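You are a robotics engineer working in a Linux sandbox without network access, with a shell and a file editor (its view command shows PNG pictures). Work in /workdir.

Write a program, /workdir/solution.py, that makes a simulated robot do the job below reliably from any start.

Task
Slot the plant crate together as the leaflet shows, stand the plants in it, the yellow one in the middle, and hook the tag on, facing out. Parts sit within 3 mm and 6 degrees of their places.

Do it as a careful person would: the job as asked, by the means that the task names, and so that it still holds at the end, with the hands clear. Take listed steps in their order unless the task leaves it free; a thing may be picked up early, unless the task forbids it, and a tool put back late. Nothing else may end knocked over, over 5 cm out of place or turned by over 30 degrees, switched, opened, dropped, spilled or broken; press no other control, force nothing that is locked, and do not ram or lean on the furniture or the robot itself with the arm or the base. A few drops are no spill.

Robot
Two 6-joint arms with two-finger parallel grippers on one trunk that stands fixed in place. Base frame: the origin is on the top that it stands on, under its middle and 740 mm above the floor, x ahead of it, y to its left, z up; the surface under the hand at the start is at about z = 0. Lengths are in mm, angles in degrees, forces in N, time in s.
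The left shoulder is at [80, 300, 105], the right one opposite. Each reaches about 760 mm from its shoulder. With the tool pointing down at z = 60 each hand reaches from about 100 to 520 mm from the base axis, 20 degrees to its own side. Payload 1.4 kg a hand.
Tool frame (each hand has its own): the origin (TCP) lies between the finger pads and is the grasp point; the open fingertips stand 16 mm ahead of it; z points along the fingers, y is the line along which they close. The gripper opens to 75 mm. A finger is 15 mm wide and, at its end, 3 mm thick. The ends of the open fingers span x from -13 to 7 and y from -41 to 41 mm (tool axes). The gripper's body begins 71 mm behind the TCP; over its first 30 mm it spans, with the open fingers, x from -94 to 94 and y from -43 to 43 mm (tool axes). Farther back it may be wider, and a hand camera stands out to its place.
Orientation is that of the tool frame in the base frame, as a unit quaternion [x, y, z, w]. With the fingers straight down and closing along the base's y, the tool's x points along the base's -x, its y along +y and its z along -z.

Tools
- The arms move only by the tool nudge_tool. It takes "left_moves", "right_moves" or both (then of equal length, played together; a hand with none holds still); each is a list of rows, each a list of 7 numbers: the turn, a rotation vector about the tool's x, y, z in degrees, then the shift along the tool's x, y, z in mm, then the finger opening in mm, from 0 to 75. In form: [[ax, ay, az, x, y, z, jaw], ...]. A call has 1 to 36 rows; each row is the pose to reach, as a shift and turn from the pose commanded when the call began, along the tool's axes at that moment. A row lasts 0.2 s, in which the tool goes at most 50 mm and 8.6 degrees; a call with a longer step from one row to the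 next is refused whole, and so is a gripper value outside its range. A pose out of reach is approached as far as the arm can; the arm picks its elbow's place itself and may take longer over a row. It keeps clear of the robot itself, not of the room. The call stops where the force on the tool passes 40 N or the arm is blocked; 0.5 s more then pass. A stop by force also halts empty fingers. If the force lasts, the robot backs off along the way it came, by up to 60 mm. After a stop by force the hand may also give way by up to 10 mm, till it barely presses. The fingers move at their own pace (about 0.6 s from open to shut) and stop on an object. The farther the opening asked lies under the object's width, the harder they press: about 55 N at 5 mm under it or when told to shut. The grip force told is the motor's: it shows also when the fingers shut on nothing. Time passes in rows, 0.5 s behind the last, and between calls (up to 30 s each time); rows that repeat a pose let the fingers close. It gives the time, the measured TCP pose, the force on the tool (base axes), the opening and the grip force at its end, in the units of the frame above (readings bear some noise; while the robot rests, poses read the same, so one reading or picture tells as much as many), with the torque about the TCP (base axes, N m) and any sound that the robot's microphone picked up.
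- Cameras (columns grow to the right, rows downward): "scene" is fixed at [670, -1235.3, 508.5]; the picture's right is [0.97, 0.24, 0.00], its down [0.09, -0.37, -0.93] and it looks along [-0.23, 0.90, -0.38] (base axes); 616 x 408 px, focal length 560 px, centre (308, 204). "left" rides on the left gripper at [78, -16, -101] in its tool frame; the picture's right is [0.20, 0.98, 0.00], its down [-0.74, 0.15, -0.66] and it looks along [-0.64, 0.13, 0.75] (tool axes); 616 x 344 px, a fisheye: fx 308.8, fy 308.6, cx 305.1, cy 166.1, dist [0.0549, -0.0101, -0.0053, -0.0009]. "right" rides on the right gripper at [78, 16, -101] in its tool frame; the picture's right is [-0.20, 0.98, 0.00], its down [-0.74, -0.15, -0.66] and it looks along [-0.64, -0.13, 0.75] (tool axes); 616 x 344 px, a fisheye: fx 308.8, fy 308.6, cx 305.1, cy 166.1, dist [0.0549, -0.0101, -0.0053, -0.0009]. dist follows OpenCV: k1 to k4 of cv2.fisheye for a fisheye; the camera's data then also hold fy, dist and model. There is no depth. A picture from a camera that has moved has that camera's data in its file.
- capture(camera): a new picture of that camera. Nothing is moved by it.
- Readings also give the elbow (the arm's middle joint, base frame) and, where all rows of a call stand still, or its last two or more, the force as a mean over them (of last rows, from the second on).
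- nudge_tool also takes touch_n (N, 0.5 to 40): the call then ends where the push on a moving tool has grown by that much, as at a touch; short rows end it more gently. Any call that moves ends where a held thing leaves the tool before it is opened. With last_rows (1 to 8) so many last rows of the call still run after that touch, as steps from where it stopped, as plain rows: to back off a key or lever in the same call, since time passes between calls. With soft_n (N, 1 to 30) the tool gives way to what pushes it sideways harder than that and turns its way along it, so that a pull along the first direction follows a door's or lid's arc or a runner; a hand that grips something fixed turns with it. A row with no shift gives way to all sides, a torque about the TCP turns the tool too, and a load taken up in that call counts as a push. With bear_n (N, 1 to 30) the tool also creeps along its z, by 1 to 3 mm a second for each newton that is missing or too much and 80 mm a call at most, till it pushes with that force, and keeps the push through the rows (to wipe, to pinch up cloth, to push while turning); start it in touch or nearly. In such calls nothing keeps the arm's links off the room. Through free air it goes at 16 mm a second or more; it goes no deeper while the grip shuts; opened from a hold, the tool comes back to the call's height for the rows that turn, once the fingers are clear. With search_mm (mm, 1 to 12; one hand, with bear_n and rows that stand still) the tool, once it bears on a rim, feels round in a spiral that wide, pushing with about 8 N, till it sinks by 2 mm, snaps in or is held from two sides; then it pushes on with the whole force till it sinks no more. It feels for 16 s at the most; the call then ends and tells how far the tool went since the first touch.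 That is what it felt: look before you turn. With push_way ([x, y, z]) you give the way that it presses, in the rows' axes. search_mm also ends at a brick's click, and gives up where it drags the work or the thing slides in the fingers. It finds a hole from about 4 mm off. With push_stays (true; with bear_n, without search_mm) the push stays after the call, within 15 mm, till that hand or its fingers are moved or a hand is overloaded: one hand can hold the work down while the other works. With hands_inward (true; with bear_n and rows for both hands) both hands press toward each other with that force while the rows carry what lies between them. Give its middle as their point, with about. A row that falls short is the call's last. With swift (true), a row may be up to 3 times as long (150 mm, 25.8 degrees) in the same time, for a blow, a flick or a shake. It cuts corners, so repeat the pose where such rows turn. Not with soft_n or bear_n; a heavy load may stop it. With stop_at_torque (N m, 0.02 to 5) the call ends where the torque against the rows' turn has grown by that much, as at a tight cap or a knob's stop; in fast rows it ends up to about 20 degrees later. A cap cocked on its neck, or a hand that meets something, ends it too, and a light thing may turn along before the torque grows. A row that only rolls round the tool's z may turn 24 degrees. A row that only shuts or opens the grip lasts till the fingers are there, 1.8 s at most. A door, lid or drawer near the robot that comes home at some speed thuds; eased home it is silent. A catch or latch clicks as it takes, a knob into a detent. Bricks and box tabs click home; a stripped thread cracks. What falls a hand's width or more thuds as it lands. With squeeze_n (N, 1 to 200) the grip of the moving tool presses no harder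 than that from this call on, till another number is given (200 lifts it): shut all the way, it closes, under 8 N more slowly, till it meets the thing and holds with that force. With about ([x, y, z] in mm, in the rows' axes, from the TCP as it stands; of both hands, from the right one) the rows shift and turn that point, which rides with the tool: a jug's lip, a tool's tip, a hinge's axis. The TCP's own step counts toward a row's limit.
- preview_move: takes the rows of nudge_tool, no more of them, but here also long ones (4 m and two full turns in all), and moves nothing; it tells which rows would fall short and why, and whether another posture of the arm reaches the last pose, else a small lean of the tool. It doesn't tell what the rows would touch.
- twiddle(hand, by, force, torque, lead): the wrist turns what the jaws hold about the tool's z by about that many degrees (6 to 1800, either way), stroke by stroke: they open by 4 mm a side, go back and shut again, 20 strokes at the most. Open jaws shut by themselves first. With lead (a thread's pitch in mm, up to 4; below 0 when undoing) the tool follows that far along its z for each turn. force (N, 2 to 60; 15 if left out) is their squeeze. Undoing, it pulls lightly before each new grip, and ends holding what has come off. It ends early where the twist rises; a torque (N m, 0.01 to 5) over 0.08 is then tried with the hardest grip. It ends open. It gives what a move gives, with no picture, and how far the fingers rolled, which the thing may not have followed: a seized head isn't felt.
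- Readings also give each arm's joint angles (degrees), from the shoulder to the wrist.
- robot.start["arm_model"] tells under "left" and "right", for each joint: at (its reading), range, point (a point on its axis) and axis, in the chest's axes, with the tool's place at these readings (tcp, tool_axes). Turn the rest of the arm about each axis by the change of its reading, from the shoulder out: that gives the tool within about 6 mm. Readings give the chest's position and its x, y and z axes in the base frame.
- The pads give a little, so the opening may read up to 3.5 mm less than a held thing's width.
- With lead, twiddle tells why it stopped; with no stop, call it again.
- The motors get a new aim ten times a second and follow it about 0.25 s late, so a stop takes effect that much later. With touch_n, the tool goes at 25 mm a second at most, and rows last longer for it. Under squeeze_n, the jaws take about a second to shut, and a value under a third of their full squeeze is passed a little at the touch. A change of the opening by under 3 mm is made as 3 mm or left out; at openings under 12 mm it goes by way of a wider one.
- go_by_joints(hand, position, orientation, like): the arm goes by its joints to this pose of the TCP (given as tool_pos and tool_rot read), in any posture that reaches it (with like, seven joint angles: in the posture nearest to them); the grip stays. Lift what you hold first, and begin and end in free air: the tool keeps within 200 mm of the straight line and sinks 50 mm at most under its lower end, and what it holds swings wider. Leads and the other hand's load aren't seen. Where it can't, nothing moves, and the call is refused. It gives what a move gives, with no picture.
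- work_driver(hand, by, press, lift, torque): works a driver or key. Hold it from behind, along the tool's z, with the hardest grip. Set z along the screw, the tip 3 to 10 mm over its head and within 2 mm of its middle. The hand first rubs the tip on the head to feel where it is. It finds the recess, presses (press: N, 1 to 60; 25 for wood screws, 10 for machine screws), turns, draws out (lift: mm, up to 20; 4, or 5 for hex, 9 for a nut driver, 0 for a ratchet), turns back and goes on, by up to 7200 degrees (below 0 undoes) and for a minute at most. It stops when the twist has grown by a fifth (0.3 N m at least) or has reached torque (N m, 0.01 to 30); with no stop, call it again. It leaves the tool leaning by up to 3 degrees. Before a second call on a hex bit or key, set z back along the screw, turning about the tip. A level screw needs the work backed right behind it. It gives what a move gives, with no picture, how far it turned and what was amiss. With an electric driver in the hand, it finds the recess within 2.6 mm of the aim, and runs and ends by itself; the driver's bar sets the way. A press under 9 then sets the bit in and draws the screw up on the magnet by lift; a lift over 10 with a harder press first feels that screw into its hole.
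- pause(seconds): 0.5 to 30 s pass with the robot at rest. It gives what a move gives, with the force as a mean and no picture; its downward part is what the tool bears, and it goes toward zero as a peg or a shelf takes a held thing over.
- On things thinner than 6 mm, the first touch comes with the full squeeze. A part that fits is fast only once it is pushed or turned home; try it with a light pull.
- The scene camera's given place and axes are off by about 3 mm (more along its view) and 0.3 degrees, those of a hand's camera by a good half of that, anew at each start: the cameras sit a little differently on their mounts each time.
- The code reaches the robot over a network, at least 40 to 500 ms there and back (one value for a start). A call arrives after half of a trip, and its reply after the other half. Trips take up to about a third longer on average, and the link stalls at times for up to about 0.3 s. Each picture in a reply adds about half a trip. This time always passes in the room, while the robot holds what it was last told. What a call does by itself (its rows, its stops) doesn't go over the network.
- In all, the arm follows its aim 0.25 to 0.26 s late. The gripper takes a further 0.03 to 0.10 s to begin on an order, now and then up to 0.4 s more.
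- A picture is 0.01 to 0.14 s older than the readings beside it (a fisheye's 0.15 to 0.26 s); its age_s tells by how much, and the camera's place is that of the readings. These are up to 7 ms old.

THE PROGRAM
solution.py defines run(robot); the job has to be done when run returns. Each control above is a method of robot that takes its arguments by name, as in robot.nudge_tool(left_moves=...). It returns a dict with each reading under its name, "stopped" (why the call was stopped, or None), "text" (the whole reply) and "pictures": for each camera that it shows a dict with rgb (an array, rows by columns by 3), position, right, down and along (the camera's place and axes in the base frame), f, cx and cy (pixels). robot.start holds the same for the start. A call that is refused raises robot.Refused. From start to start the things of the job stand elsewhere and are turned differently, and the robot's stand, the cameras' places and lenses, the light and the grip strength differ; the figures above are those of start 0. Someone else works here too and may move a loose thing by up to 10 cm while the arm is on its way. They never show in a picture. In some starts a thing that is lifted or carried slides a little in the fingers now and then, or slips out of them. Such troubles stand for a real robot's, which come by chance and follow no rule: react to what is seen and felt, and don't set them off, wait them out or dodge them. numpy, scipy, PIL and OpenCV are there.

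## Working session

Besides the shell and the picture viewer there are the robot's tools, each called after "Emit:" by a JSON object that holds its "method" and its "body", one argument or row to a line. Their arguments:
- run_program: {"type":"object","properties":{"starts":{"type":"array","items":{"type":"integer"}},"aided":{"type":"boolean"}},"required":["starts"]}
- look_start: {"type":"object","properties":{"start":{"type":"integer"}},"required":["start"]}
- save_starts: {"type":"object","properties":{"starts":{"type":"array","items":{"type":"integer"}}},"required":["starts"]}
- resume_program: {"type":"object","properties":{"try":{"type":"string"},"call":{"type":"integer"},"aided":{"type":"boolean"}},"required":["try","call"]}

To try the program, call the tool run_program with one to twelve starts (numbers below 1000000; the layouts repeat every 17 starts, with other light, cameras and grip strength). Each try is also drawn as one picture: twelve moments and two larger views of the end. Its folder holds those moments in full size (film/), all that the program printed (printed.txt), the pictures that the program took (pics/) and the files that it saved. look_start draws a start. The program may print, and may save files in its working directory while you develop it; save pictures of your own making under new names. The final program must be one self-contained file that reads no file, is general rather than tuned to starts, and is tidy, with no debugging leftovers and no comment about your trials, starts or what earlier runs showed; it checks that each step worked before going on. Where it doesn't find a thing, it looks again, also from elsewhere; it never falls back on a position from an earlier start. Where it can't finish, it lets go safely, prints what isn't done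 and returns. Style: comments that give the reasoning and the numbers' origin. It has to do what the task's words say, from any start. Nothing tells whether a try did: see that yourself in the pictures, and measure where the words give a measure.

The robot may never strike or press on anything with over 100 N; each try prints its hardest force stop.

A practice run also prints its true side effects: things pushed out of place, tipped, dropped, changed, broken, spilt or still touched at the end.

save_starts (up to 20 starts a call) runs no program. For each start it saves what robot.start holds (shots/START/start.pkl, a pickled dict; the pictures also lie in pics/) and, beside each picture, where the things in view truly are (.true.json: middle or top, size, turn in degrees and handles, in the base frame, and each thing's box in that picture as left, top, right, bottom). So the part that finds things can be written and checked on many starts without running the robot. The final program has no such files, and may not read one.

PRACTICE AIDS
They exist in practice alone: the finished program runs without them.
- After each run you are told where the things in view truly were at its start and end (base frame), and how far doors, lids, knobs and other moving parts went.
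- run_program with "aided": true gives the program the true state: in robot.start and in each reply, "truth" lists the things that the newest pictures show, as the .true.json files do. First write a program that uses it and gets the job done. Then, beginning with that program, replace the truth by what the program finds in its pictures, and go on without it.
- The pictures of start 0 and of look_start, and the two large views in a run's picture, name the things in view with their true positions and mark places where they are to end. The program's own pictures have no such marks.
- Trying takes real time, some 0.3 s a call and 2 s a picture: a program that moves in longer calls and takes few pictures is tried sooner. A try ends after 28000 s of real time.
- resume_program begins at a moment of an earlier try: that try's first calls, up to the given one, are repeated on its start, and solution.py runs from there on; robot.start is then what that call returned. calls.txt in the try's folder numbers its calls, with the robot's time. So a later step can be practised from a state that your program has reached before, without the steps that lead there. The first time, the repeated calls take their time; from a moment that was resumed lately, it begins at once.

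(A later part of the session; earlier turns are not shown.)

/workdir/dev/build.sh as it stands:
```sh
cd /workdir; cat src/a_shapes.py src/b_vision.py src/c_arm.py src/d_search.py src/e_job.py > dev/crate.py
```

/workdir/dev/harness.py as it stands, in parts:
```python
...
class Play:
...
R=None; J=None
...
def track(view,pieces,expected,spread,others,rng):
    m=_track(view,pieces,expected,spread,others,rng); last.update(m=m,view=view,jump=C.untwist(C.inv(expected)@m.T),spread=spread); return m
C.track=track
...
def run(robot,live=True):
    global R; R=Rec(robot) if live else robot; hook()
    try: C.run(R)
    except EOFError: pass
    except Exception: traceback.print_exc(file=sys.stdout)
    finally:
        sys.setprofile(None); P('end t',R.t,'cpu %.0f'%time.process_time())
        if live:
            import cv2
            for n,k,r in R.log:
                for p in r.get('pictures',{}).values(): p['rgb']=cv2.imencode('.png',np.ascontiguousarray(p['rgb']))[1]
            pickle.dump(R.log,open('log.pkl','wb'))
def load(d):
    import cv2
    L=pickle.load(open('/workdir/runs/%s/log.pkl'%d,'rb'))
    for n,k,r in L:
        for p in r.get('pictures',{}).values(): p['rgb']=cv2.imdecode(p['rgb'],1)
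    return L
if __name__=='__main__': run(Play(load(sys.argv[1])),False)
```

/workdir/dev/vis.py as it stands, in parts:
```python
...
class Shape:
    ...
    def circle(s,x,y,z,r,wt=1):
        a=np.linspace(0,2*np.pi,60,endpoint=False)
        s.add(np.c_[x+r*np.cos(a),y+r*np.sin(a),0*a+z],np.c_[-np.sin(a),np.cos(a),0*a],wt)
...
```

```bash
cd /workdir && cat src/e_job.py
```

```text
# ---------------------------------------------------------------- the job

class Seat:
    """A place in the crate, and the piece that has been fitted there."""

    def __init__(self, kind, at, after=(), blossom=None):
        self.kind, self.at, self.after, self.blossom, self.piece = kind, at, after, blossom, None

    def home(self):
        """Where the piece belongs on the floor, given how the pieces that bear it really stand."""
        if self.kind in (LONG, END):
            a, b = (seat.piece.at for seat in self.after)
            ends = []
            for post, other in (a, b), (b, a):
                bottoms = apply(post, [(5.9, GROOVE_OFFSET, POST_HEIGHT), (GROOVE_OFFSET, 5.9, POST_HEIGHT)])
                ends.append(bottoms[norm(bottoms - other[:3, 3], axis=1).argmin()])
            dx, dy, _ = ends[0] - ends[1]
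            return flat(*np.mean(ends, 0)[:2], np.degrees(np.arctan2(dy, dx)), FLOOR_TOP)
        if self.kind is TAG:
            top = apply(self.after[0].piece.at, [(0, 0, SLAT_HEIGHT)])[0]
            return flat(0, top[1], 0, top[2])
        return self.at


def crate_seats():
    """In the leaflet's order; the crate's front is its -y side."""
    posts = [Seat(POST, flat(x, y, yaw, FLOOR_TOP)) for x, y, yaw in MORTISES]
    longs = [Seat(LONG, flat(0, y, 0, FLOOR_TOP), after) for y, after in ((47.5, posts[::2]), (-47.5, posts[1::2]))]
    ends = [Seat(END, flat(x, 0, 90, FLOOR_TOP), after) for x, after in ((114.5, posts[:2]), (-114.5, posts[2:]))]
    pots = [Seat(POT, flat(x, 0, 0, POT_HOLE_BOTTOM), blossom=pink if x else yellow) for x in POT_HOLES]
    return posts + longs + ends + pots + [Seat(TAG, flat(0, -47.5, 0, FLOOR_TOP + SLAT_HEIGHT), longs[1:])]


class Job:
    # Survey rings: radius, height and tilt of the hand.  The first shows nearly all within reach.
    RINGS = (250, 180, 13), (330, 200, 22), (180, 140, 6)

    def __init__(self, robot):
        def pieces(kind, places):
            return [Piece(kind.shape, at, kind) for at in places]

        kit = [('crate floor', [Piece(floor_shape())]),
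               ('timber board', [Piece(rack_shape())] + pieces(POST, POST_SOCKETS)
                + pieces(LONG, LONG_HOLDERS) + pieces(END, END_HOLDERS)),
               ('plant board', [Piece(tray_shape())] + pieces(TAG, [TAG_ON_STAND]))]
        kit += [(name + ' plant', pieces(POT, [np.eye(4)])) for name in ('pink', 'yellow', 'other pink')]
        self.things = [Thing(name, slice(Belief.THINGS + 3 * i, Belief.THINGS + 3 * i + 3), parts)
                       for i, (name, parts) in enumerate(kit)]
        self.floor, self.rack, self.tray, *self.plants = self.things
        self.blossom = {plant.pieces[0]: b for plant, b in zip(self.plants, (pink, yellow, pink))}
        self.seats = crate_seats()
        self.hand = Hand(robot, len(self.things))
        self.arm, self.belief = self.hand.arm, self.hand.belief
        self.held = None
        self.rng = np.random.default_rng(0)

    # ------------------------------------------------------------ the map

    def bodies(self):
        return [(p, self.belief.place(t) @ p.at) for t in self.things if t.known for p in t.pieces]

    def space(self, *without):
        return Space(self.arm, self.bodies(), without)

    def in_the_way(self, camera, pieces):
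        """All else that may hide the pieces, in that camera's frame."""
        bodies = self.bodies() + ([(self.held, self.belief.tool() @ self.belief.in_hand())] if self.held else [])
        return [(p.shape, inv(camera) @ T) for p, T in bodies if p not in pieces]

    def hand_skin(self, opening):
        if not self.held:
            return skin(opening)
        load = self.held.shape.skin()
        return skin(self.held.kind.width, np.c_[apply(self.belief.in_hand(), load[:, :3]), load[:, 3]])

    # ------------------------------------------------------------ moving

    def aimed(self):
        return self.arm.forward(self.hand.command + self.belief.offset)

    def route(self, start, end, opening, ground=0.):
        return self.space().route(start, end, self.hand_skin(opening), self.belief.offset, self.rng, ground)

    def travel(self, T, opening=None):
        """Up to cruising height and over to the point of it that is nearest to T."""
        hand, offset = self.hand, self.belief.offset
        opening = hand.jaw if opening is None else opening
        space, points = self.space(), self.hand_skin(max(opening, hand.jaw))
        first, last = (hand.joints(space.above(P, points, offset)) for P in (self.aimed(), T))
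        if norm(first - hand.command) > .5:
            hand.play(hand.rows(self.route(hand.command, first, hand.jaw), 20))
        hand.play(hand.rows(self.route(first, last, opening, CRUISE - 18)), None if self.held else opening)

    def approach(self, T, away):
        """From cruising height, or from near by, to T along the line from T + away."""
        start = self.hand.joints(shifted(T, away))
        if np.isnan(start).any():
            raise Retry('a pose is out of reach')
        self.hand.ease(T, away, self.route(self.hand.command, start, self.hand.jaw)[:-1])

    # ------------------------------------------------------------ looking

    def match(self, view, pieces, where):
        """Update the filter with the pieces that lie at where(x), if the picture shows them there."""
        expected, slope, spread = self.belief.expect(where)
        match = track(view, pieces, expected, spread, self.in_the_way(self.belief.camera(), pieces), self.rng)
        jump = untwist(inv(expected) @ match.T)
        if match.share < .55 or jump @ inv(spread) @ jump > 80:
            return None
        self.belief.update(expected, slope, spread, match)
        return match

    def see(self, view, thing):
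        self.belief.loosen(thing.slot, (.5, .5, .15))  # a loose thing creeps when it is touched
        return self.match(view, thing.pieces, lambda x: self.belief.place(thing, x))

    def see_held(self, view):
        """The pads fix the part sideways, but between them it can slide and swing."""
        kind = self.held.kind
        for slide in .5, 5:
            self.belief.loosen(Belief.GRIP, (slide, .03, slide, .03, slide, .03))
            if kind is POT:
                self.belief.loosen(Belief.GRIP, (0, .3, 0, .5, 0, .5))
            if self.match(view, [self.held], lambda x: self.belief.tool(x) @ self.belief.in_hand(x)):
                return True
        return False

    def observe(self, thing):
        """Take a picture and bring the held part and the thing up to date."""
        view = self.hand.look()
        if self.held:
            self.check_grip()
            self.see_held(view)
        if thing in self.plants:
            self.see(view, self.tray)
        if not self.see(view, thing):
            self.find_again(thing, view)
            raise Retry('the %s was not where it had been' % thing.name)
        return view

    def refit(self, view, thing, piece, spread):
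        """Measure how one piece sits on its thing."""
        camera = self.belief.camera()
        frame = inv(camera) @ self.belief.place(thing)
        match = track(view, [Piece(piece.shape)], frame @ piece.at, np.diag(np.square(spread)),
                      self.in_the_way(camera, [piece]), self.rng)
        if match.share < .55:
            return False
        piece.at = inv(frame) @ match.T
        return True

    def sweep(self, ring, bearings):
        """Pictures from along a ring round the arm's base, with the joint readings of each."""
        radius, height, tilt = ring
        poses = [aim(self.arm.around(b, radius, height), b, tilt) for b in bearings]
        self.travel(poses[0], 75)
        shots = []
        for T in poses:
            self.hand.play(self.hand.rows([self.hand.joints(T)]))
            shots.append((self.hand.look(), self.belief.q))
        return shots

    def locate(self, thing, shots, centre, reach):
        """Search the pictures for the thing, and put it on the map if its outline fits somewhere."""
        x = self.belief.x
        shots = [(view, self.arm.forward(q + self.belief.offset) @ CAMERA @ twist(x[Belief.MOUNT]))
                 for view, q in shots]
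        plan, best = Plan(shots, centre, reach), (0, None, None)
        if thing in self.plants:
            taken = [T[:2, 3] for p, T in self.bodies() if p.kind is POT and p not in thing.pieces]
            guesses = [g for g in plan.plants(self.blossom[thing.pieces[0]])
                       if all(norm(g[:2] - t) > 45 for t in taken)][:3]
        else:
            guesses = plan.outlines(thing.pieces)
        spread = np.diag(np.square([9, 9, 2, .6, .6, 2]))
        for guess in guesses:
            z = self.ground_at(guess[:2]) if thing in self.plants else 0.
            place = flat(*guess, z)
            sights = [(view, camera, inv(camera) @ place, self.in_the_way(camera, thing.pieces))
                      for view, camera in shots]
            sights.sort(key=lambda s: -Samples(s[0], thing.pieces, *s[2:]).weight.sum() / norm(s[2][:3, 3]))
            for view, camera, expected, others in sights[:2]:
                match = track(view, thing.pieces, expected, spread, others, self.rng)
                if match.seen > 35 and match.share > max(.55, best[0]):
                    best = match.share, camera @ match.T, z
        if best[0]:
            _, T, thing.z = best
            yaw = yaw_of(T)
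            if thing is self.floor:  # the same both ways round: its front is the side the kit is laid out to
                front = yaw_of(self.belief.place(self.floor if thing.known else self.rack))
                if len(thing.pieces) < 12:
                    yaw = front + (yaw - front + 90) % 180 - 90
            self.belief.reset(thing.slot, (*T[:2, 3], yaw), (10, 10, 2))
            thing.known = True
        return bool(best[0])

    def ground_at(self, xy):
        local = np.abs(inv(self.belief.place(self.tray)) @ (*xy, 0, 1))
        return BOARD_TOP if self.tray.known and local[0] < 120 and local[1] < 150 else 0.

    def survey(self):
        bearings = np.arange(-60, 61, 15.)
        if self.arm.bearing(self.aimed()[:3, 3]) > 0:
            bearings = bearings[::-1]
        shots = []
        for ring in self.RINGS:
            first = not shots
            shots += self.sweep(ring, bearings)
            if first:
                level_camera(self.belief, shots)
            for thing in self.rack, self.floor, self.tray, *self.plants:
                if not thing.known and (thing is self.rack or self.rack.known):
                    self.locate(thing, shots, self.arm.around(0, 350, 0), 520)
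            if all(thing.known for thing in self.things):
                return
            bearings = bearings[::-1]
        raise GiveUp('not found: ' + ', '.join(t.name for t in self.things if not t.known))

    def find_again(self, thing, view):
        """Somebody may have moved it: search this picture, then new ones from farther and farther round."""
        centre = self.belief.place(thing)[:3, 3]
        if thing in self.plants and not self.see(view, self.tray):
            self.locate(self.tray, [(view, self.belief.q)], self.belief.place(self.tray)[:3, 3], 320)
        if self.locate(thing, [(view, self.belief.q)], centre, 320):
            return
        bearing, shots = self.arm.bearing(centre), []
        rings = sorted(self.RINGS, key=lambda ring: abs(ring[0] + 120 - norm(centre - self.arm.base)))
        for ring, span in zip(rings, (15, 30, 60)):
            shots += self.sweep(ring, np.unique(np.clip(bearing + np.arange(-span, span + 1, 15), -75, 65)))
            if self.locate(thing, shots, centre, 320 + 3 * span):
                return
        raise GiveUp('the %s cannot be found' % thing.name)

    # ------------------------------------------------------------ choosing grasps

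    def rate(self, kind, place, grasps, space, opening, lift):
        """Cost of each grasp on a part at that place, and the turn of the part that gives it."""
        turns = np.array([flat(yaw=yaw) for yaw in kind.yaws])
        T, offset = place @ turns[:, None] @ grasps, self.belief.offset
        cost = (space.cost(T, skin(opening), offset)
                + .5 * space.cost(backed(T, kind.run_in), skin(opening), offset)
                + .5 * space.cost(shifted(T, lift * UP), skin(kind.width), offset))
        return cost.min(0), turns[cost.argmin(0)]

    def rate_seat(self, seat, grasps):
        kind = seat.kind
        return self.rate(kind, self.belief.place(self.floor) @ seat.home(), grasps, self.space(),
                         kind.release, kind.entry + 12)

    def open_seats(self, kind, piece=None):
        return [s for s in self.seats if s.kind is kind and not s.piece
                and (piece is None or s.blossom is self.blossom.get(piece))]

    def choose(self, kind):
        """The next piece, with the thing it is on, its turn and its grasp; the rest must stay feasible."""
        fitted = [s.piece for s in self.seats]
        sources = [(t, p) for t in self.things for p in t.of(kind) if p not in fitted]
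        seats = self.open_seats(kind)
        grasps, extra = (np.array(column) for column in zip(*kind.grasps))
        takes = [self.rate(kind, self.belief.place(t) @ p.at, grasps, self.space(p), kind.opening, kind.lift)
                 for t, p in sources]
        puts = np.array([self.rate_seat(seat, grasps)[0] for seat in seats])
        if kind is POT:
            # Nearest first, as it stands in the way of the others.  One that is too far for a
            # grasp that also suits the crate is taken anyhow, and set down nearer first.
            for i in np.argsort([norm(self.belief.place(t)[:3, 3] - self.arm.base) for t, _ in sources]):
                suits = [seats.index(s) for s in self.open_seats(kind, sources[i][1])]
                cost = takes[i][0] + extra + np.minimum(puts[suits[0]], 200)
                if np.isfinite(cost.min()):
                    return (*sources[i], takes[i][1][cost.argmin()], grasps[cost.argmin()])
            raise GiveUp('no plant is within reach')
        cost = np.array([take for take, _ in takes])[:, None] + puts + extra
        pairs = np.minimum(cost.min(2), 1000)
        order = min(itertools.permutations(range(len(sources)), len(seats)),
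                    key=lambda order: pairs[order, range(len(seats))].sum())
        for j, i in enumerate(order):
            if pairs[i, j] < 1000:
                best = cost[i, j].argmin()
                return (*sources[i], takes[i][1][best], grasps[best])
        raise GiveUp('no grasp takes a %s to its place' % kind.name)

    # ------------------------------------------------------------ taking and putting

    def check_grip(self):
        if abs(self.hand.width - self.held.kind.width + 1) > 3.5:
            name, self.held = self.held.kind.name, None
            raise GiveUp('a %s has left the fingers' % name)

    def take(self, thing, piece, turned, grasp):
        kind, hand, belief = piece.kind, self.hand, self.belief

        def target():
            return belief.place(thing) @ piece.at @ turned @ grasp

        self.travel(backed(target(), kind.run_in), kind.opening)
        before = target()
        self.observe(thing)
        if norm((target() - before)[:3, 3]) > 30:
            raise Retry('the %s is not where it seemed' % thing.name)
        for _ in range(4):
            self.approach(target(), -kind.run_in * target()[:3, 2])
            self.observe(thing)
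            hand.learn(belief.tool())
            miss = untwist(inv(target()) @ belief.tool())
            if abs(miss[1]) < 1.2 and norm(miss[:3]) < 3:
                break
        hand.set_jaw(0, squeeze_n=kind.squeeze)
        hand.set_jaw(0)
        if abs(hand.width - kind.width + 1) > 3.5:
            hand.set_jaw(kind.opening)
            hand.slide(-kind.run_in * belief.tool()[:3, 2])
            raise Retry('the fingers did not close on the %s' % kind.name)
        # The pads square the part up; along them it sits as far off as the hand was.
        belief.grasp, self.held, piece.at = inv(grasp), piece, np.eye(4)
        belief.reset(Belief.GRIP, (-miss[0], 0, -miss[2], 0, -miss[4], 0), (1.5, .15, 1.5, .25, 1, .25))
        thing.pieces.remove(piece)
        belief.loosen(thing.slot, (2, 2, .5))
        hand.slide(kind.lift * UP)
        view = hand.look()
        self.check_grip()
        self.see_held(view)

    def let_go(self, thing):
        """Open where the held part stands and draw back; it now belongs to the thing."""
        hand, belief, piece = self.hand, self.belief, self.held
        piece.at = inv(belief.place(thing)) @ belief.tool() @ belief.in_hand()
        hand.relax()
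        hand.set_jaw(piece.kind.release, squeeze_n=200)
        self.held = None
        thing.pieces.append(piece)
        hand.slide(-piece.kind.run_in * belief.tool()[:3, 2])
        return piece

    def put(self):
        kind, belief = self.held.kind, self.belief
        grasp = inv(belief.in_hand())[None]
        ratings = [(seat, *self.rate_seat(seat, grasp)) for seat in self.open_seats(kind, self.held)]
        if kind is POT:
            ratings = [r for r in ratings[:1] if r[1][0] < 200]
            if not ratings:
                return self.set_down_nearer()
        seat, cost, turns = min(ratings, key=lambda r: r[1][0])
        if np.isinf(cost[0]):
            raise GiveUp('the %s cannot be brought to its place' % kind.name)
        self.insert(seat, turns[0])
        piece = self.let_go(self.floor)
        view = self.observe(self.floor)
        piece.at = seat.home() @ turns[0]
        self.refit(view, self.floor, piece, (1, 1, 1, 1, 1, 2.5))
        seat.piece = piece

    def insert(self, seat, turned):
        """Peck at the rim, lightly, till the part goes in; then press it home.

        Sliding about on the rim would only rock the posts.  So after each miss the hand
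        rises, corrects what the picture showed, and comes down again.
        """
        kind, hand, belief = seat.kind, self.hand, self.belief
        foot = flat(z=kind.foot)

        def tool_for(x, y, yaw, height):
            return belief.place(self.floor) @ seat.home() @ turned @ flat(x, y, yaw, height) @ inv(belief.in_hand())

        def measure():
            """x, y, yaw and height of the part's foot against its home."""
            view = self.observe(self.floor)
            for bearer in seat.after:
                self.refit(view, self.floor, bearer.piece, (.4, .4, .2, .3, .3, 1.5))
            E = inv(belief.place(self.floor) @ seat.home() @ turned @ foot) @ belief.tool() @ belief.in_hand() @ foot
            return np.array([E[0, 3], E[1, 3], yaw_of(E), E[2, 3]])

        def margin(error):
            """Positive where the part would go in."""
            across = np.abs(error[..., 1]) + kind.play[2] * np.abs(np.radians(error[..., 2]))
            return np.minimum(kind.play[0] - np.abs(error[..., 0]), kind.play[1] - across)

        hover = max(kind.entry + 6, 80 - seat.at[2, 3] if kind is POT else 0)
        self.travel(tool_for(0, 0, 0, hover + 14))
        measure()
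        if kind is TAG:  # the plate hangs lower than the hook: bring it down well outside the slat
            self.approach(tool_for(0, -8, 0, hover + 14), 20 * UP)
        for _ in range(3):
            self.approach(tool_for(0, 0, 0, hover), 14 * UP)
            error = measure()
            hand.learn(belief.tool())
            if margin(error) > -2.5:
                break
        # What the camera may have got wrong, weighted by how well it explains the misses so far.
        biases = self.rng.normal(size=(600, 3)) * kind.doubt
        odds, wish = np.ones(len(biases)), np.zeros(3)
        for _ in range(14):
            hand.ease(tool_for(*wish, kind.entry - 6), (hover - kind.entry + 11) * UP)
            error = measure()
            if error[3] < kind.entry - 3:
                break
            hand.learn(tool_for(*error[:3], kind.entry - 6), .8)
            odds *= np.clip(.5 - margin(error[:3] + biases) / .5, .15, 1)
            wish = -biases[(np.clip(.5 + margin(biases - biases[:, None]), 0, 1) @ odds).argmax()]
        else:
            raise Retry('the %s does not go in' % kind.name)
        # The arm gives about 0.6 N for each mm that the command lies beyond the seat.
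        for beyond in 6, 8, 8, 8:
            hand.slide(-(error[3] + beyond) * UP, 6)
            error = measure()
            if error[3] < 1.5:
                return
        hand.relax()
        raise Retry('the %s does not go home' % kind.name)

    def set_down_nearer(self):
        """Stand the held plant where it can be taken again from above."""
        belief, piece = self.belief, self.held
        space, grasps = self.space(), np.array([inv(belief.in_hand()), POT.grasps[2][0]])
        best = np.inf, None
        for bearing, radius in itertools.product(range(-60, 20, 5), range(440, 580, 30)):
            xy = self.arm.around(bearing, radius, 0)[:2]
            grounds = {self.ground_at(xy + d) for d in rectangle(0, 0, 60, 60)}
            place = flat(*xy, 0, max(grounds))
            if len(grounds) == 1 and space.gaps(place, POT.shape.skin() + (0, 0, 25, 0)).min() > 22:
                cost, turns = self.rate(POT, place, grasps, space, POT.opening, 25)
                total = cost.sum() + norm(place[:3, 3] - belief.tool()[:3, 3]) / 50
                if total < best[0]:
                    best = total, place @ turns[0]
        if best[1] is None:
            raise GiveUp('there is no room to set the plant down')
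        place = best[1]
        self.travel(shifted(place, 25 * UP) @ inv(belief.in_hand()))
        view = self.hand.look()
        self.check_grip()
        self.see_held(view)
        self.see(view, self.tray)
        self.approach(shifted(place, -5 * UP) @ inv(belief.in_hand()), 30 * UP)
        plant = next(p for p in self.plants if not p.pieces)
        plant.z, plant.known = place[2, 3], True
        belief.reset(plant.slot, (*(belief.tool() @ belief.in_hand())[:2, 3], 0), (4, 4, 1))
        self.let_go(plant).at = np.eye(4)

    # ------------------------------------------------------------ the whole

    def do(self):
        self.survey()
        for kind in POST, LONG, END, POT, TAG:
            troubles = 0
            while self.open_seats(kind):
                try:
                    if not self.held:
                        self.take(*self.choose(kind))
                    self.put()
                except Retry as why:
                    troubles += 1
                    print('Trying again:', why)
                    if troubles > 8:
                        raise GiveUp(why)
        self.travel(aim(self.arm.around(-30, 250, 180), -30, 13), 75)


def run(robot):
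    job = Job(robot)
    try:
        job.do()
        print('The crate is built, planted and tagged.')
    except (GiveUp, Retry) as why:
        print('Stopped:', why)
```

```bash
cd /workdir && sh dev/build.sh && ls runs
```

```text
002_start1
003_start0
004_start0
005_start0
006_start0
007_start0
008_start0
008_start3
008_start7
```

Emit:
{"method": "run_program", "body": {
  "starts": [0]
}}

```text
start 0: the program ran to its end; ended at 1377 s after 487 calls; force stops 0; side effects: crate end1 is still touched; picture: runs/009_start0/film.png
truly, at the start (base frame, mm): crate floor middle [467.0, -282.0, 10.0], turned -39.0 degrees; grooved corner post middle [91.0, -97.0, 44.0], turned -41.0 degrees; grooved corner post middle [130.0, -131.0, 44.0], turned 49.0 degrees; grooved corner post middle [169.0, -165.0, 44.0], turned 49.0 degrees; grooved corner post middle [209.0, -199.0, 44.0], turned -41.0 degrees; long slat middle [301.0, 26.0, 33.0], turned -41.0 degrees; long slat middle [261.0, -19.0, 33.0], turned -41.0 degrees; end slat middle [165.0, -42.0, 33.0], turned -41.0 degrees; end slat middle [253.0, -118.0, 33.0], turned -41.0 degrees; pink dwarf dianthus middle [603.0, -474.0, 54.0], turned 44.0 degrees; yellow dwarf dianthus middle [700.0, -548.0, 54.0], turned 114.0 degrees; pink dwarf dianthus middle [710.0, -442.0, 54.0], turned -176.0 degrees; chalk tag middle [579.0, -580.0, 34.0], turned -46.0 degrees; plant crate leaflet middle [563.0, 4.0, 133.0], turned -45.0 degrees; crate timber board middle [222.0, -65.0, 10.0], turned -41.0 degrees
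truly, at the end (base frame, mm): crate floor middle [468.0, -282.0, 10.0], turned -39.0 degrees; grooved corner post middle [583.0, -319.0, 44.0], turned 140.0 degrees; grooved corner post middle [410.0, -176.0, 44.0], turned -129.0 degrees; grooved corner post middle [526.0, -388.0, 44.0], turned 50.0 degrees; grooved corner post middle [354.0, -245.0, 44.0], turned -40.0 degrees; long slat middle [439.0, -319.0, 45.0], turned 140.0 degrees; long slat middle [498.0, -244.0, 45.0], turned -40.0 degrees; end slat middle [378.0, -211.0, 103.0], turned -129.0 degrees; end slat middle [253.0, -118.0, 33.0], turned -41.0 degrees; pink dwarf dianthus middle [603.0, -474.0, 54.0], turned 44.0 degrees; yellow dwarf dianthus middle [700.0, -548.0, 54.0], turned 114.0 degrees; pink dwarf dianthus middle [710.0, -442.0, 54.0], turned -176.0 degrees; chalk tag middle [579.0, -580.0, 34.0], turned -46.0 degrees; crate timber board middle [222.0, -65.0, 10.0], turned -41.0 degrees; plant crate leaflet middle [563.0, 4.0, 133.0], turned -45.0 degrees; crate plant board middle [652.0, -511.0, 24.0], turned -46.0 degrees
14.2   45.5   20.8   -1.3   -0.5  -88.5] 
[477]   refit post n43 0.23 d1 [-112.2  -44.5   19.3    0.1    0.5   -0.1] FAIL
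[477]  ERR [-1.91, 0.38, -0.3, 58.03] F [1.0, -0.3, 3.3]
[477]   lag [-2. -1. -1.  7.  1. -5.]
[479]   held n47 0.90 d0 [-1.9 -0.4  4.9  0.   4.3 -0.6] mount [ 0.6 -1.  -3.3] w 5.0 
[479]   see crate floor n519 0.76 d0 [ 471.8 -287.8  -40.4] off [ 0.3  0.3 -1.2  0.9  3.  -0.6] 
[479]   refit post n30 0.83 d0 [-114.2   45.5   20.8   -1.3   -0.5  -88.4] 
[479]   refit post n31 0.31 d1 [-112.2  -44.5   19.3    0.1    0.5   -0.1] FAIL
[479]  ERR [1.25, -0.07, -0.0, 58.51] F [-2.6, -0.2, 0.7]
[479]   lag [-3. -2. -0.  9.  0. -7.]
[481]   held n48 0.91 d0 [-2.  -0.3  4.8  0.   4.3 -0.6] mount [ 0.6 -1.  -3.3] w 5.0 
[481]   see crate floor n536 0.70 d0 [ 471.7 -287.8  -40.4] off [ 0.3  0.3 -1.2  0.9  3.  -0.6] 
[481]   refit post n30 0.86 d0 [-114.2   45.5   20.8   -1.3   -0.6  -88.4] 
[481]   refit post n45 0.18 d0 [-112.2  -44.5   19.3    0.1    0.5   -0.1] FAIL
[481]  ERR [-1.4, -0.74, 0.1, 58.49] F [2.8, -0.5, 6.3]
[481]   lag [-1. -2. -1.  8.  2. -5.]
[483]   held n50 0.91 d0 [-1.9 -0.3  4.9  0.   4.3 -0.6] mount [ 0.6 -1.  -3.3] w 5.0 
[483]   see crate floor n524 0.73 d0 [ 472.  -287.8  -40.5] off [ 0.3  0.3 -1.2  0.9  3.  -0.6] 
[483]   refit post n30 0.80 d0 [-114.2   45.5   20.8   -1.3   -0.6  -88.4] 
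[483]   refit post n34 0.31 d1 [-112.2  -44.5   19.3    0.1    0.5   -0.1] FAIL
[483]  ERR [-0.12, -0.35, 0.29, 58.37] F [1.2, -0.6, 4.5]
[483]   lag [-1. -4.  1.  7.  3. -3.]
[485]   held n39 0.89 d0 [-1.9 -0.3  4.9  0.   4.3 -0.6] mount [ 0.6 -1.  -3.3] w 5.0 
[485]   see crate floor n546 0.68 d0 [ 471.9 -287.9  -40.5] off [ 0.3  0.3 -1.2  1.   3.  -0.6] 
[485]   refit post n30 0.83 d0 [-114.2   45.5   20.8   -1.3   -0.6  -88.3] 
[485]   refit post n43 0.29 d1 [-112.2  -44.5   19.3    0.1    0.5   -0.1] FAIL
[485]  ERR [-1.25, 0.79, -0.2, 57.89] F [3.7, -0.2, 5.5]
[485]   lag [-1. -1. -1.  8.  3. -4.]
[487]   held n46 0.90 d0 [-1.9 -0.3  4.8  0.   4.5 -0.6] mount [ 0.6 -1.  -3.3] w 5.0 
[487]   see crate floor n518 0.76 d0 [ 472.1 -287.7  -40.5] off [ 0.3  0.3 -1.2  0.9  3.  -0.6] 
[487]   refit post n29 0.85 d0 [-114.2   45.4   20.8   -1.3   -0.6  -88.2] 
[487]   refit post n43 0.33 d0 [-112.2  -44.5   19.3    0.1    0.5   -0.1] FAIL
[487]  ERR [-0.57, 0.09, -0.1, 58.23] F [-1.4, -1.0, 2.8]
[487]   lag [-1. -1. -2.  9.  4. -4.]
Trying again: the end slat does not go in
Stopped: the end slat does not go in
[487] end t 1376.3 cpu 489
```

View /workdir/runs/009_start0/film.png

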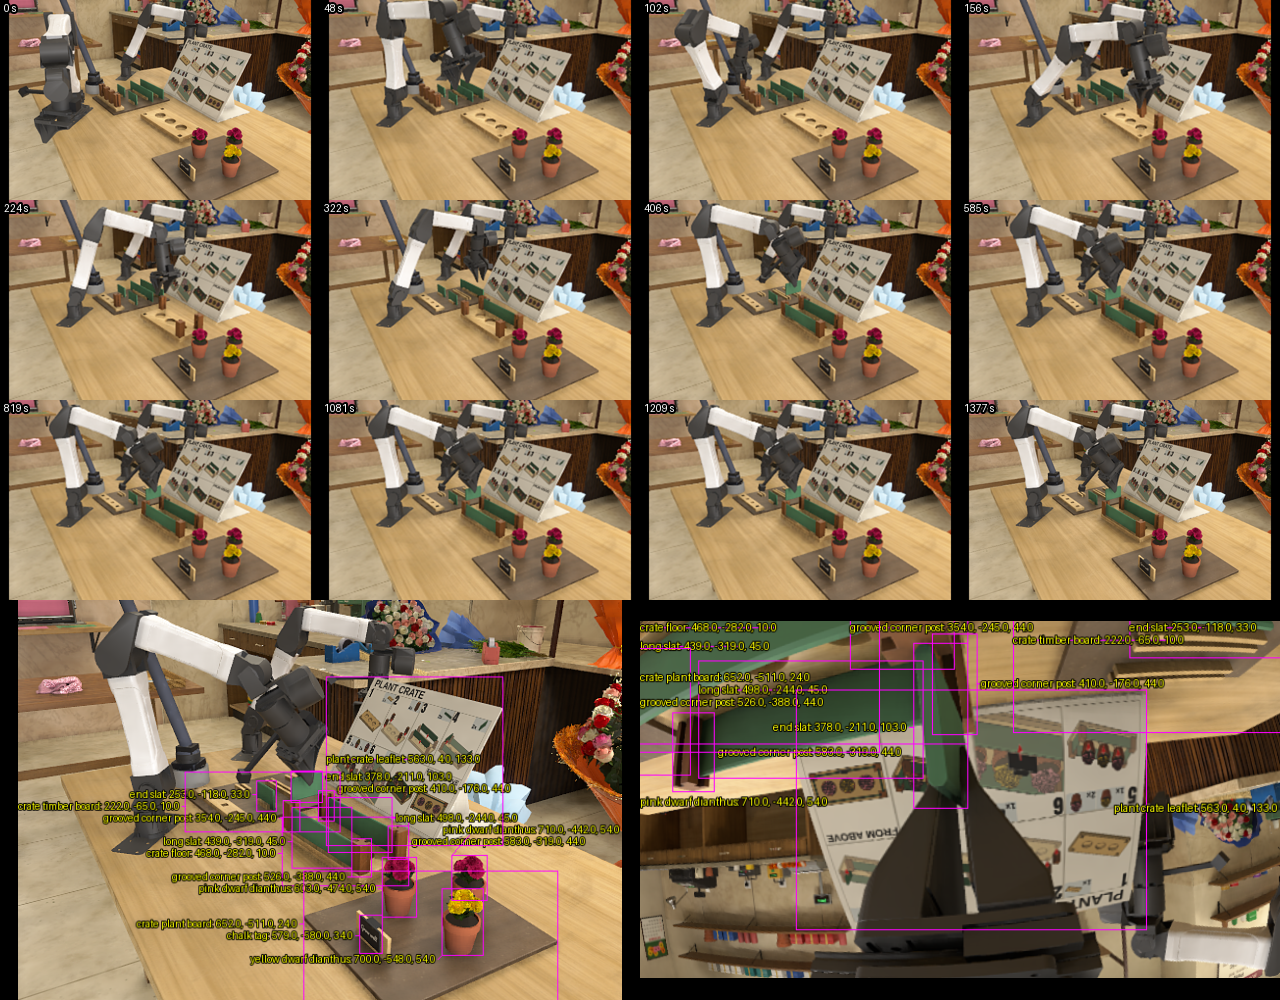

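```bash
cd /workdir && ls runs/009_start0 | head; grep -v -E "see |held |refit |lag " runs/009_start0/printed.txt | cut -c1-150 | head -120
```

```text
calls.txt
film
film.png
log.pkl
pics
printed.txt
solution.py
[19] locate timber board False [0. 0. 0.] 0.0 off [-0.   1.   0.1  0.4  2.2 -1.8]
[38] locate timber board True [223.4 -67.6 -41.4] 0.0 off [-0.   1.   0.1  0.4  2.2 -1.8]
[38] locate crate floor True [ 466.1 -288.   -39.5] 0.0 off [-0.   1.   0.1  0.4  2.2 -1.8]
[38] locate plant board True [ 642.2 -522.8  -47.4] 0.0 off [-0.   1.   0.1  0.4  2.2 -1.8]
[38] locate pink plant True [ 580.6 -480.2    0.1] 8.0 off [-0.   1.   0.1  0.4  2.2 -1.8]
[38] locate yellow plant True [ 675.7 -555.4    0.1] 8.0 off [-0.   1.   0.1  0.4  2.2 -1.8]
[38] locate other pink plant True [ 690.9 -451.    -0. ] 8.0 off [-0.   1.   0.1  0.4  2.2 -1.8]
[38] TAKE post timber board [ -78. -110.] heading 180 tilt 25 t 53.9 cpu 68
[46] INSERT post [112.  45.] turn 0
[49]  ERR [3.27, -9.55, 0.01, 84.01] F [-6.2, 0.2, -1.7]
[51]  ERR [3.0, -0.98, 0.73, 13.76] F [3.3, -1.1, 1.3]
[53]  ERR [0.35, 0.35, 0.18, 4.97] F [5.2, -0.3, 0.2]
[55]  ERR [0.06, 0.11, 0.18, 0.37] F [8.3, 0.0, 3.9]
[55] HOME
[59] TAKE post timber board [  26. -110.] heading -0 tilt 15 t 130.2 cpu 76
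[68] INSERT post [112. -45.] turn 0
[71]  ERR [6.7, -1.59, -0.65, 82.06] F [-4.6, 0.8, -2.3]
[73]  ERR [-3.78, 0.98, -0.33, 12.77] F [3.8, -0.7, 0.7]
[75]  ERR [1.13, 0.65, 0.11, 18.0] F [2.3, -0.9, 0.8]
[77]  ERR [-0.22, -0.02, 0.07, 4.55] F [10.9, -2.5, 3.0]
[79]  ERR [-0.2, -0.02, 0.08, -0.17] F [6.0, -1.0, 3.0]
[79] HOME
[83] TAKE post timber board [ -26. -110.] heading 180 tilt 15 t 177.6 cpu 81
[92] INSERT post [-112.   45.] turn 0
[95]  ERR [-5.32, -6.14, 1.11, 83.84] F [-2.8, -0.7, -1.9]
[97]  ERR [-0.78, -0.49, -0.17, 13.36] F [6.0, 1.4, 1.7]
[99]  ERR [-0.28, 0.65, 0.06, 7.32] F [-3.6, -1.2, -1.0]
[101]  ERR [-0.44, 0.37, 0.16, -0.13] F [2.6, 0.8, 8.5]
[101] HOME
[105] TAKE post timber board [  78. -110.] heading 0 tilt 15 t 223.6 cpu 86
[113] INSERT post [-112.  -45.] turn 0
[116]  ERR [-4.22, 0.2, 0.51, 82.46] F [-1.0, 1.2, -0.6]
[118]  ERR [0.19, -0.97, -0.2, 17.19] F [0.4, 0.1, 0.0]
[120]  ERR [0.08, 0.14, 0.15, 5.31] F [0.5, -0.3, 0.4]
[122]  ERR [0.11, 0.42, 0.12, -0.68] F [2.3, -0.8, 6.3]
[122] HOME
[126] TAKE long slat timber board [ 0. 60.] heading 0 tilt 15 t 258.7 cpu 90
[134] INSERT long slat [ 0.  47.5] turn 0
[137]  ERR [-1.93, 2.74, -0.1, 78.95] F [-2.0, -0.8, -1.2]
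[139]  ERR [0.72, -1.55, -0.14, 60.86] F [2.7, -0.5, 1.2]
[141]  ERR [-0.28, -0.86, 0.11, 56.76] F [3.4, 1.4, 3.3]
[143]  ERR [-0.45, -0.08, 0.02, 57.07] F [0.7, 0.1, 3.3]
[145]  ERR [0.6, 0.29, 0.03, 51.89] F [2.3, -0.5, 0.9]
[147]  ERR [0.87, 0.12, -0.14, -0.65] F [0.8, -0.3, 1.1]
[147] HOME
[151] TAKE long slat timber board [  0. 120.] heading 180 tilt 15 t 312.2 cpu 101
[162] INSERT long slat [  0.  -47.5] turn 0
[165]  ERR [-4.96, 4.72, 0.52, 77.33] F [3.8, 0.7, 1.0]
[167]  ERR [-2.17, -0.22, 0.04, 61.93] F [-1.0, -1.1, -0.7]
[169]  ERR [0.15, 0.32, -0.2, 51.79] F [0.4, -0.2, 0.7]
[171]  ERR [1.48, 0.15, -0.06, 0.1] F [2.5, 0.6, 5.4]
[171] HOME
[175] TAKE end slat timber board [-58. -20.] heading 180 tilt 35 t 372.6 cpu 113
[186] INSERT end slat [-114.5    0. ] turn 0
[189]  ERR [4.02, 2.22, 0.01, 81.06] F [2.1, 0.8, 0.9]
[191]  ERR [-0.21, -0.01, -0.13, 62.01] F [0.9, -0.2, 0.6]
[193]  ERR [2.86, -1.78, -0.12, 59.31] F [1.0, 0.3, 6.6]
[195]  ERR [0.5, 1.31, 0.04, 59.53] F [1.4, 0.0, 5.6]
[197]  ERR [0.44, 0.21, -0.01, 59.24] F [0.8, -0.5, 6.6]
[199]  ERR [-0.27, 0.04, -0.4, 59.18] F [2.1, -0.8, 5.9]
[201]  ERR [-0.84, -0.43, 0.07, 59.06] F [2.8, -0.5, 6.0]
[203]  ERR [0.88, -0.31, 0.31, 58.67] F [1.3, 0.2, 3.8]
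[205]  ERR [-1.25, 0.2, -0.56, 58.91] F [3.7, -0.3, 8.0]
[207]  ERR [0.34, -0.31, 0.31, 58.61] F [1.6, 0.0, 4.7]
[209]  ERR [0.88, 1.02, 0.09, 58.64] F [0.6, 0.7, 4.6]
[211]  ERR [-0.96, 0.09, 0.05, 58.53] F [1.9, -1.2, 6.5]
[213]  ERR [2.64, -0.12, 0.35, 58.98] F [1.5, -0.6, 5.2]
[215]  ERR [-0.08, -0.5, -0.65, 58.5] F [0.8, -0.4, 5.1]
[217]  ERR [0.59, 1.27, -0.18, 58.53] F [1.2, -0.4, 4.1]
[219]  ERR [1.22, -0.19, -0.27, 58.7] F [0.5, -0.2, 4.7]
Trying again: the end slat does not go in
[219] INSERT end slat [-114.5    0. ] turn 0
[222]  ERR [1.84, 0.09, -0.62, 78.06] F [-1.6, 0.3, -1.5]
[224]  ERR [-3.13, 1.14, 0.12, 62.49] F [-0.1, -0.5, 0.6]
[226]  ERR [1.51, -2.04, 0.28, 58.35] F [1.4, -1.7, 4.5]
[228]  ERR [0.47, 0.61, -0.05, 58.13] F [2.2, -0.3, 4.6]
[230]  ERR [0.2, -0.3, -0.25, 58.33] F [0.9, 0.5, 5.3]
[232]  ERR [-0.7, -0.03, 0.26, 58.19] F [1.5, -0.3, 4.4]
[234]  ERR [0.33, 0.34, -0.09, 58.22] F [0.9, -0.8, 4.9]
[236]  ERR [-1.07, 0.37, -0.33, 58.13] F [1.4, -0.2, 4.5]
[238]  ERR [1.14, -1.36, 0.16, 58.16] F [1.6, -0.1, 3.9]
[240]  ERR [1.51, 1.56, 0.28, 58.02] F [1.4, -0.8, 3.8]
[242]  ERR [0.34, -0.47, -0.38, 57.61] F [0.5, -0.8, 4.2]
[244]  ERR [1.55, 0.09, 0.28, 58.15] F [1.5, -0.3, 3.3]
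[246]  ERR [-1.82, -0.29, -0.02, 57.63] F [1.1, -0.6, 4.5]
[248]  ERR [0.04, -0.19, -0.18, 57.76] F [-3.2, 0.5, 2.0]
[250]  ERR [2.2, -0.49, 0.07, 57.82] F [1.9, 0.0, 4.6]
[252]  ERR [-1.56, 0.09, -0.2, 57.57] F [0.5, -0.3, 3.4]
Trying again: the end slat does not go in
[252] INSERT end slat [-114.5    0. ] turn 0
[255]  ERR [0.24, -0.23, -0.23, 77.95] F [0.5, -0.9, 0.4]
[257]  ERR [-1.9, 0.61, 0.28, 65.45] F [-0.2, -0.1, 0.8]
[259]  ERR [2.81, -0.68, 0.04, 58.2] F [1.8, -1.3, 5.4]
[261]  ERR [0.35, -0.21, -0.3, 58.28] F [0.3, -0.5, 4.9]
[263]  ERR [-0.26, 0.05, -0.26, 58.01] F [2.4, -1.5, 8.1]
[265]  ERR [0.48, -0.51, 0.51, 58.02] F [1.4, -0.8, 4.8]
[267]  ERR [-1.39, 1.08, 0.14, 58.57] F [2.4, -0.7, 5.5]
[269]  ERR [-1.83, 0.27, 0.18, 58.11] F [1.5, -1.1, 5.4]
[271]  ERR [0.7, -0.36, 0.23, 57.9] F [1.5, -1.4, 5.0]
[273]  ERR [0.65, 0.66, 0.3, 58.24] F [1.6, 0.2, 4.7]
[275]  ERR [-1.63, 0.14, 0.03, 57.98] F [0.2, -1.1, 6.2]
[277]  ERR [0.2, -0.42, 0.8, 58.09] F [0.7, -0.7, 4.9]
[279]  ERR [-0.07, 0.23, -0.23, 57.9] F [3.2, -0.5, 5.7]
[281]  ERR [-1.25, -0.41, 0.25, 57.91] F [1.2, -1.4, 5.8]
[283]  ERR [1.67, -0.96, 0.09, 58.15] F [3.0, 0.2, 4.4]
[285]  ERR [1.53, 1.05, -0.05, 58.29] F [0.2, -1.5, 6.0]
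Trying again: the end slat does not go in
[285] INSERT end slat [-114.5    0. ] turn 0
[288]  ERR [1.44, 0.48, -0.11, 77.06] F [-1.9, 0.8, -1.4]
[290]  ERR [-2.57, 1.06, 0.34, 62.97] F [1.3, 0.2, -0.2]
[292]  ERR [1.54, -1.27, -0.57, 58.14] F [0.9, -0.6, 4.2]
[294]  ERR [0.92, 0.49, -0.28, 58.0] F [1.0, -0.2, 4.3]
[296]  ERR [-0.82, 0.52, 0.16, 57.8] F [0.7, -0.6, 3.7]
[298]  ERR [0.06, -0.55, -0.04, 57.73] F [-0.1, -0.5, 4.7]
[300]  ERR [0.11, 0.37, -0.17, 57.73] F [0.0, -0.5, 3.0]
[302]  ERR [-0.99, 0.02, 0.4, 57.65] F [1.2, -0.1, 3.6]
[304]  ERR [1.62, 0.6, -0.01, 58.25] F [0.2, -0.6, 2.6]
[306]  ERR [0.15, -1.87, -0.19, 57.97] F [1.6, -0.5, 4.3]
[308]  ERR [0.47, 0.87, 0.29, 57.75] F [-0.3, 0.1, 4.5]
[310]  ERR [1.32, 0.01, 0.18, 58.15] F [0.3, -0.8, 3.1]
```

```bash
cd /workdir && python3 - <<'E'
import re
s=open('dev/harness.py').read()
s=s.replace("spread=spread); return m","spread=spread); OV.append((len(R.log)-1,m.samples.pixels.astype(np.float32),m.found.copy(),m.share)); return m")
s=s.replace("last={}","last={}; OV=[]")
s=s.replace("        if live:\n","        pickle.dump(OV,open('ov.pkl' if live else '/workdir/runs/%s/ov.pkl'%sys.argv[1],'wb'))\n        if live:\n")
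s=s.replace("if __name__=='__main__': run(Play(load(sys.argv[1])),False)","if __name__=='__main__': run(Play(load(sys.argv[1])[:int(sys.argv[2])+1 if len(sys.argv)>2 else None]),False)")
open('dev/harness.py','w').write(s)
E
cat > dev/ov.py <<'E'
# python3 dev/ov.py RUN out.png scale cols [crop=x0,y0,x1,y1] [raw] calls...
import sys,pickle,cv2,numpy as np,os
d,out,scale,cols=sys.argv[1],sys.argv[2],float(sys.argv[3]),int(sys.argv[4])
rest=sys.argv[5:]; crop=(0,0,616,344); raw='raw' in rest; both='both' in rest; gain=1
for a in rest:
    if a.startswith('crop='): crop=tuple(map(int,a[5:].split(',')))
    if a.startswith('gain='): gain=float(a[5:])
calls=[int(a) for a in rest if a.isdigit()]
L=pickle.load(open('/workdir/runs/%s/log.pkl'%d,'rb'))
f='/workdir/runs/%s/ov.pkl'%d
OV=pickle.load(open(f,'rb')) if os.path.exists(f) else []
ims=[]
for c in calls:
  while L[c][0]!='capture': c+=1
  for mode in ((0,1) if both else (0,) if raw else (1,)):
    p=list(L[c][2]['pictures'].values())[0]
    im=cv2.imdecode(p['rgb'],1)[:,:,::-1][crop[1]:crop[3],crop[0]:crop[2]]
    im=(255*(im/255.)**(1/gain)).astype(np.uint8)
    im=np.ascontiguousarray(cv2.resize(im,None,fx=scale,fy=scale,interpolation=cv2.INTER_CUBIC))
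    if mode:
      for n,px,found,share in OV:
        if n==c:
            for (x,y),ok in zip((px-crop[:2]+.5)*scale-.5,found): cv2.circle(im,(int(round(x)),int(round(y))),1 if scale>2.5 else 0,(0,255,0) if ok else (0,0,255),-1)
    cv2.putText(im,str(c),(3,14),0,.5,(255,255,255),1)
    ims.append(im)
while len(ims)%cols: ims.append(0*ims[0])
cv2.imwrite('/workdir/v/'+out,np.vstack([np.hstack(ims[i:i+cols]) for i in range(0,len(ims),cols)]))
E
time python3 dev/harness.py 009_start0 203 > v/r.txt; sed -n '/^\[17[1-9]\]/,/^\[197\]/p' v/r.txt | cut -c1-160; python3 dev/ov.py 009_start0 a.png 4 2 crop=200,0,380,130 both gain=1.5 191 199
```

```text
[171]   held n4 0.00 d0 [-0.7 -0.1 -0.9  0.1 -0.1  0.1] mount [ 0.5 -1.9 -3. ] w 5.0 FAIL
[171]   see crate floor n537 0.74 d15 [ 468.9 -287.6  -39.6] off [ 0.1  0.2 -0.7  0.8  2.3 -1.4] 
[171]   refit post n0 0.00 d0 [111.6 -45.   19.8   0.3  -0.2  90. ] FAIL
[171]   refit post n65 0.86 d0 [-112.2  -44.5   19.3    0.1    0.5   -0.1] 
[171]  ERR [1.48, 0.15, -0.06, 0.1] F [2.5, 0.6, 5.4]
[171] HOME
[175]   see crate floor n661 0.73 d4 [ 468.8 -287.3  -39.7] off [ 0.1  0.2 -0.6  0.6  2.3 -1.4] 
[175]   refit long slat n30 0.66 d1 [ -0.  -47.   19.9  -0.5   0.   -0.2] 
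[175] TAKE end slat timber board [-58. -20.] heading 180 tilt 35 t 372.6 cpu 118
[178]   see timber board n284 0.92 d3 [224.8 -67.5 -41.3] off [ 0.1  0.4 -0.3  0.3  2.8 -1.5] 
[180]   see timber board n336 0.73 d1 [224.9 -67.5 -41.4] off [ 0.1  0.4 -0.3  0.3  3.  -1.6] 
[180]   lag [ 2.  1.  4. -3.  2.  3.]
[182]   see timber board n339 0.72 d0 [225.  -67.6 -41.4] off [ 0.1  0.4 -0.3  0.3  3.  -1.6] 
[182]   lag [ 3.  2.  4. -5.  5.  6.]
[186]   held n52 0.91 d1 [-0.4 -0.   0.4  0.1 -0.2  0.1] mount [ 0.4 -1.8 -3.2] w 5.0 
[186] INSERT end slat [-114.5    0. ] turn 0
[189]   held n47 0.87 d0 [-0.6 -0.   0.4  0.2 -0.1  0.1] mount [ 0.4 -1.7 -3.2] w 5.0 
[189]   see crate floor n525 0.79 d7 [ 469.  -288.1  -39.5] off [ 0.3  0.4 -0.8  0.3  2.8 -1. ] 
[189]   refit post n40 0.67 d0 [-112.1   45.5   19.7   -0.2    0.4  -90.2] 
[189]   refit post n0 0.00 d0 [-112.2  -44.5   19.3    0.1    0.5   -0.1] FAIL
[189]  ERR [4.02, 2.22, 0.01, 81.06] F [2.1, 0.8, 0.9]
[191]   held n45 0.80 d0 [-0.7 -0.   0.6  0.1  0.1  0.1] mount [ 0.5 -1.6 -2.9] w 5.0 
[191]   see crate floor n586 0.72 d4 [ 469.1 -288.4  -39.3] off [ 0.3  0.5 -0.8  0.4  3.1 -1.1] 
[191]   refit post n33 0.87 d0 [-112.1   45.5   19.8   -0.3    0.3  -90.2] 
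[191]   refit post n40 0.31 d2 [-112.2  -44.5   19.3    0.1    0.5   -0.1] FAIL
[191]  ERR [-0.21, -0.01, -0.13, 62.01] F [0.9, -0.2, 0.6]
[191]   lag [ 1. -3.  6. -6.  2.  5.]
[193]   held n49 0.91 d0 [-0.8 -0.   0.8  0.1  0.3  0. ] mount [ 0.5 -1.6 -2.9] w 5.0 
[193]   see crate floor n562 0.68 d15 [ 469.9 -287.6  -39.7] off [ 0.3  0.3 -0.6  0.3  3.  -1.1] 
[193]   refit post n36 0.88 d1 [-112.2   45.4   19.7   -0.1    0.3  -89.8] 
[193]   refit post n39 0.14 d0 [-112.2  -44.5   19.3    0.1    0.5   -0.1] FAIL
[193]  ERR [2.86, -1.78, -0.12, 59.31] F [1.0, 0.3, 6.6]
[193]   lag [-1. -9. 12. -3.  0. -1.]
[195]   held n46 0.88 d0 [-0.8 -0.   0.9  0.1  0.6 -0. ] mount [ 0.5 -1.6 -2.9] w 5.0 
[195]   see crate floor n553 0.71 d3 [ 470.2 -287.2  -39.8] off [ 0.3  0.3 -0.5  0.2  2.9 -1.1] 
[195]   refit post n28 0.85 d0 [-112.2   45.3   19.7   -0.1    0.3  -89.8] 
[195]   refit post n48 0.30 d1 [-112.2  -44.5   19.3    0.1    0.5   -0.1] FAIL
[195]  ERR [0.5, 1.31, 0.04, 59.53] F [1.4, 0.0, 5.6]
[195]   lag [-4. -8. 10. -0. -1. -4.]
[197]   held n45 0.90 d0 [-0.9 -0.   1.1  0.1  0.7 -0. ] mount [ 0.5 -1.6 -3. ] w 5.0 
real	2m18.117s
user	2m15.762s
sys	0m2.255s
```

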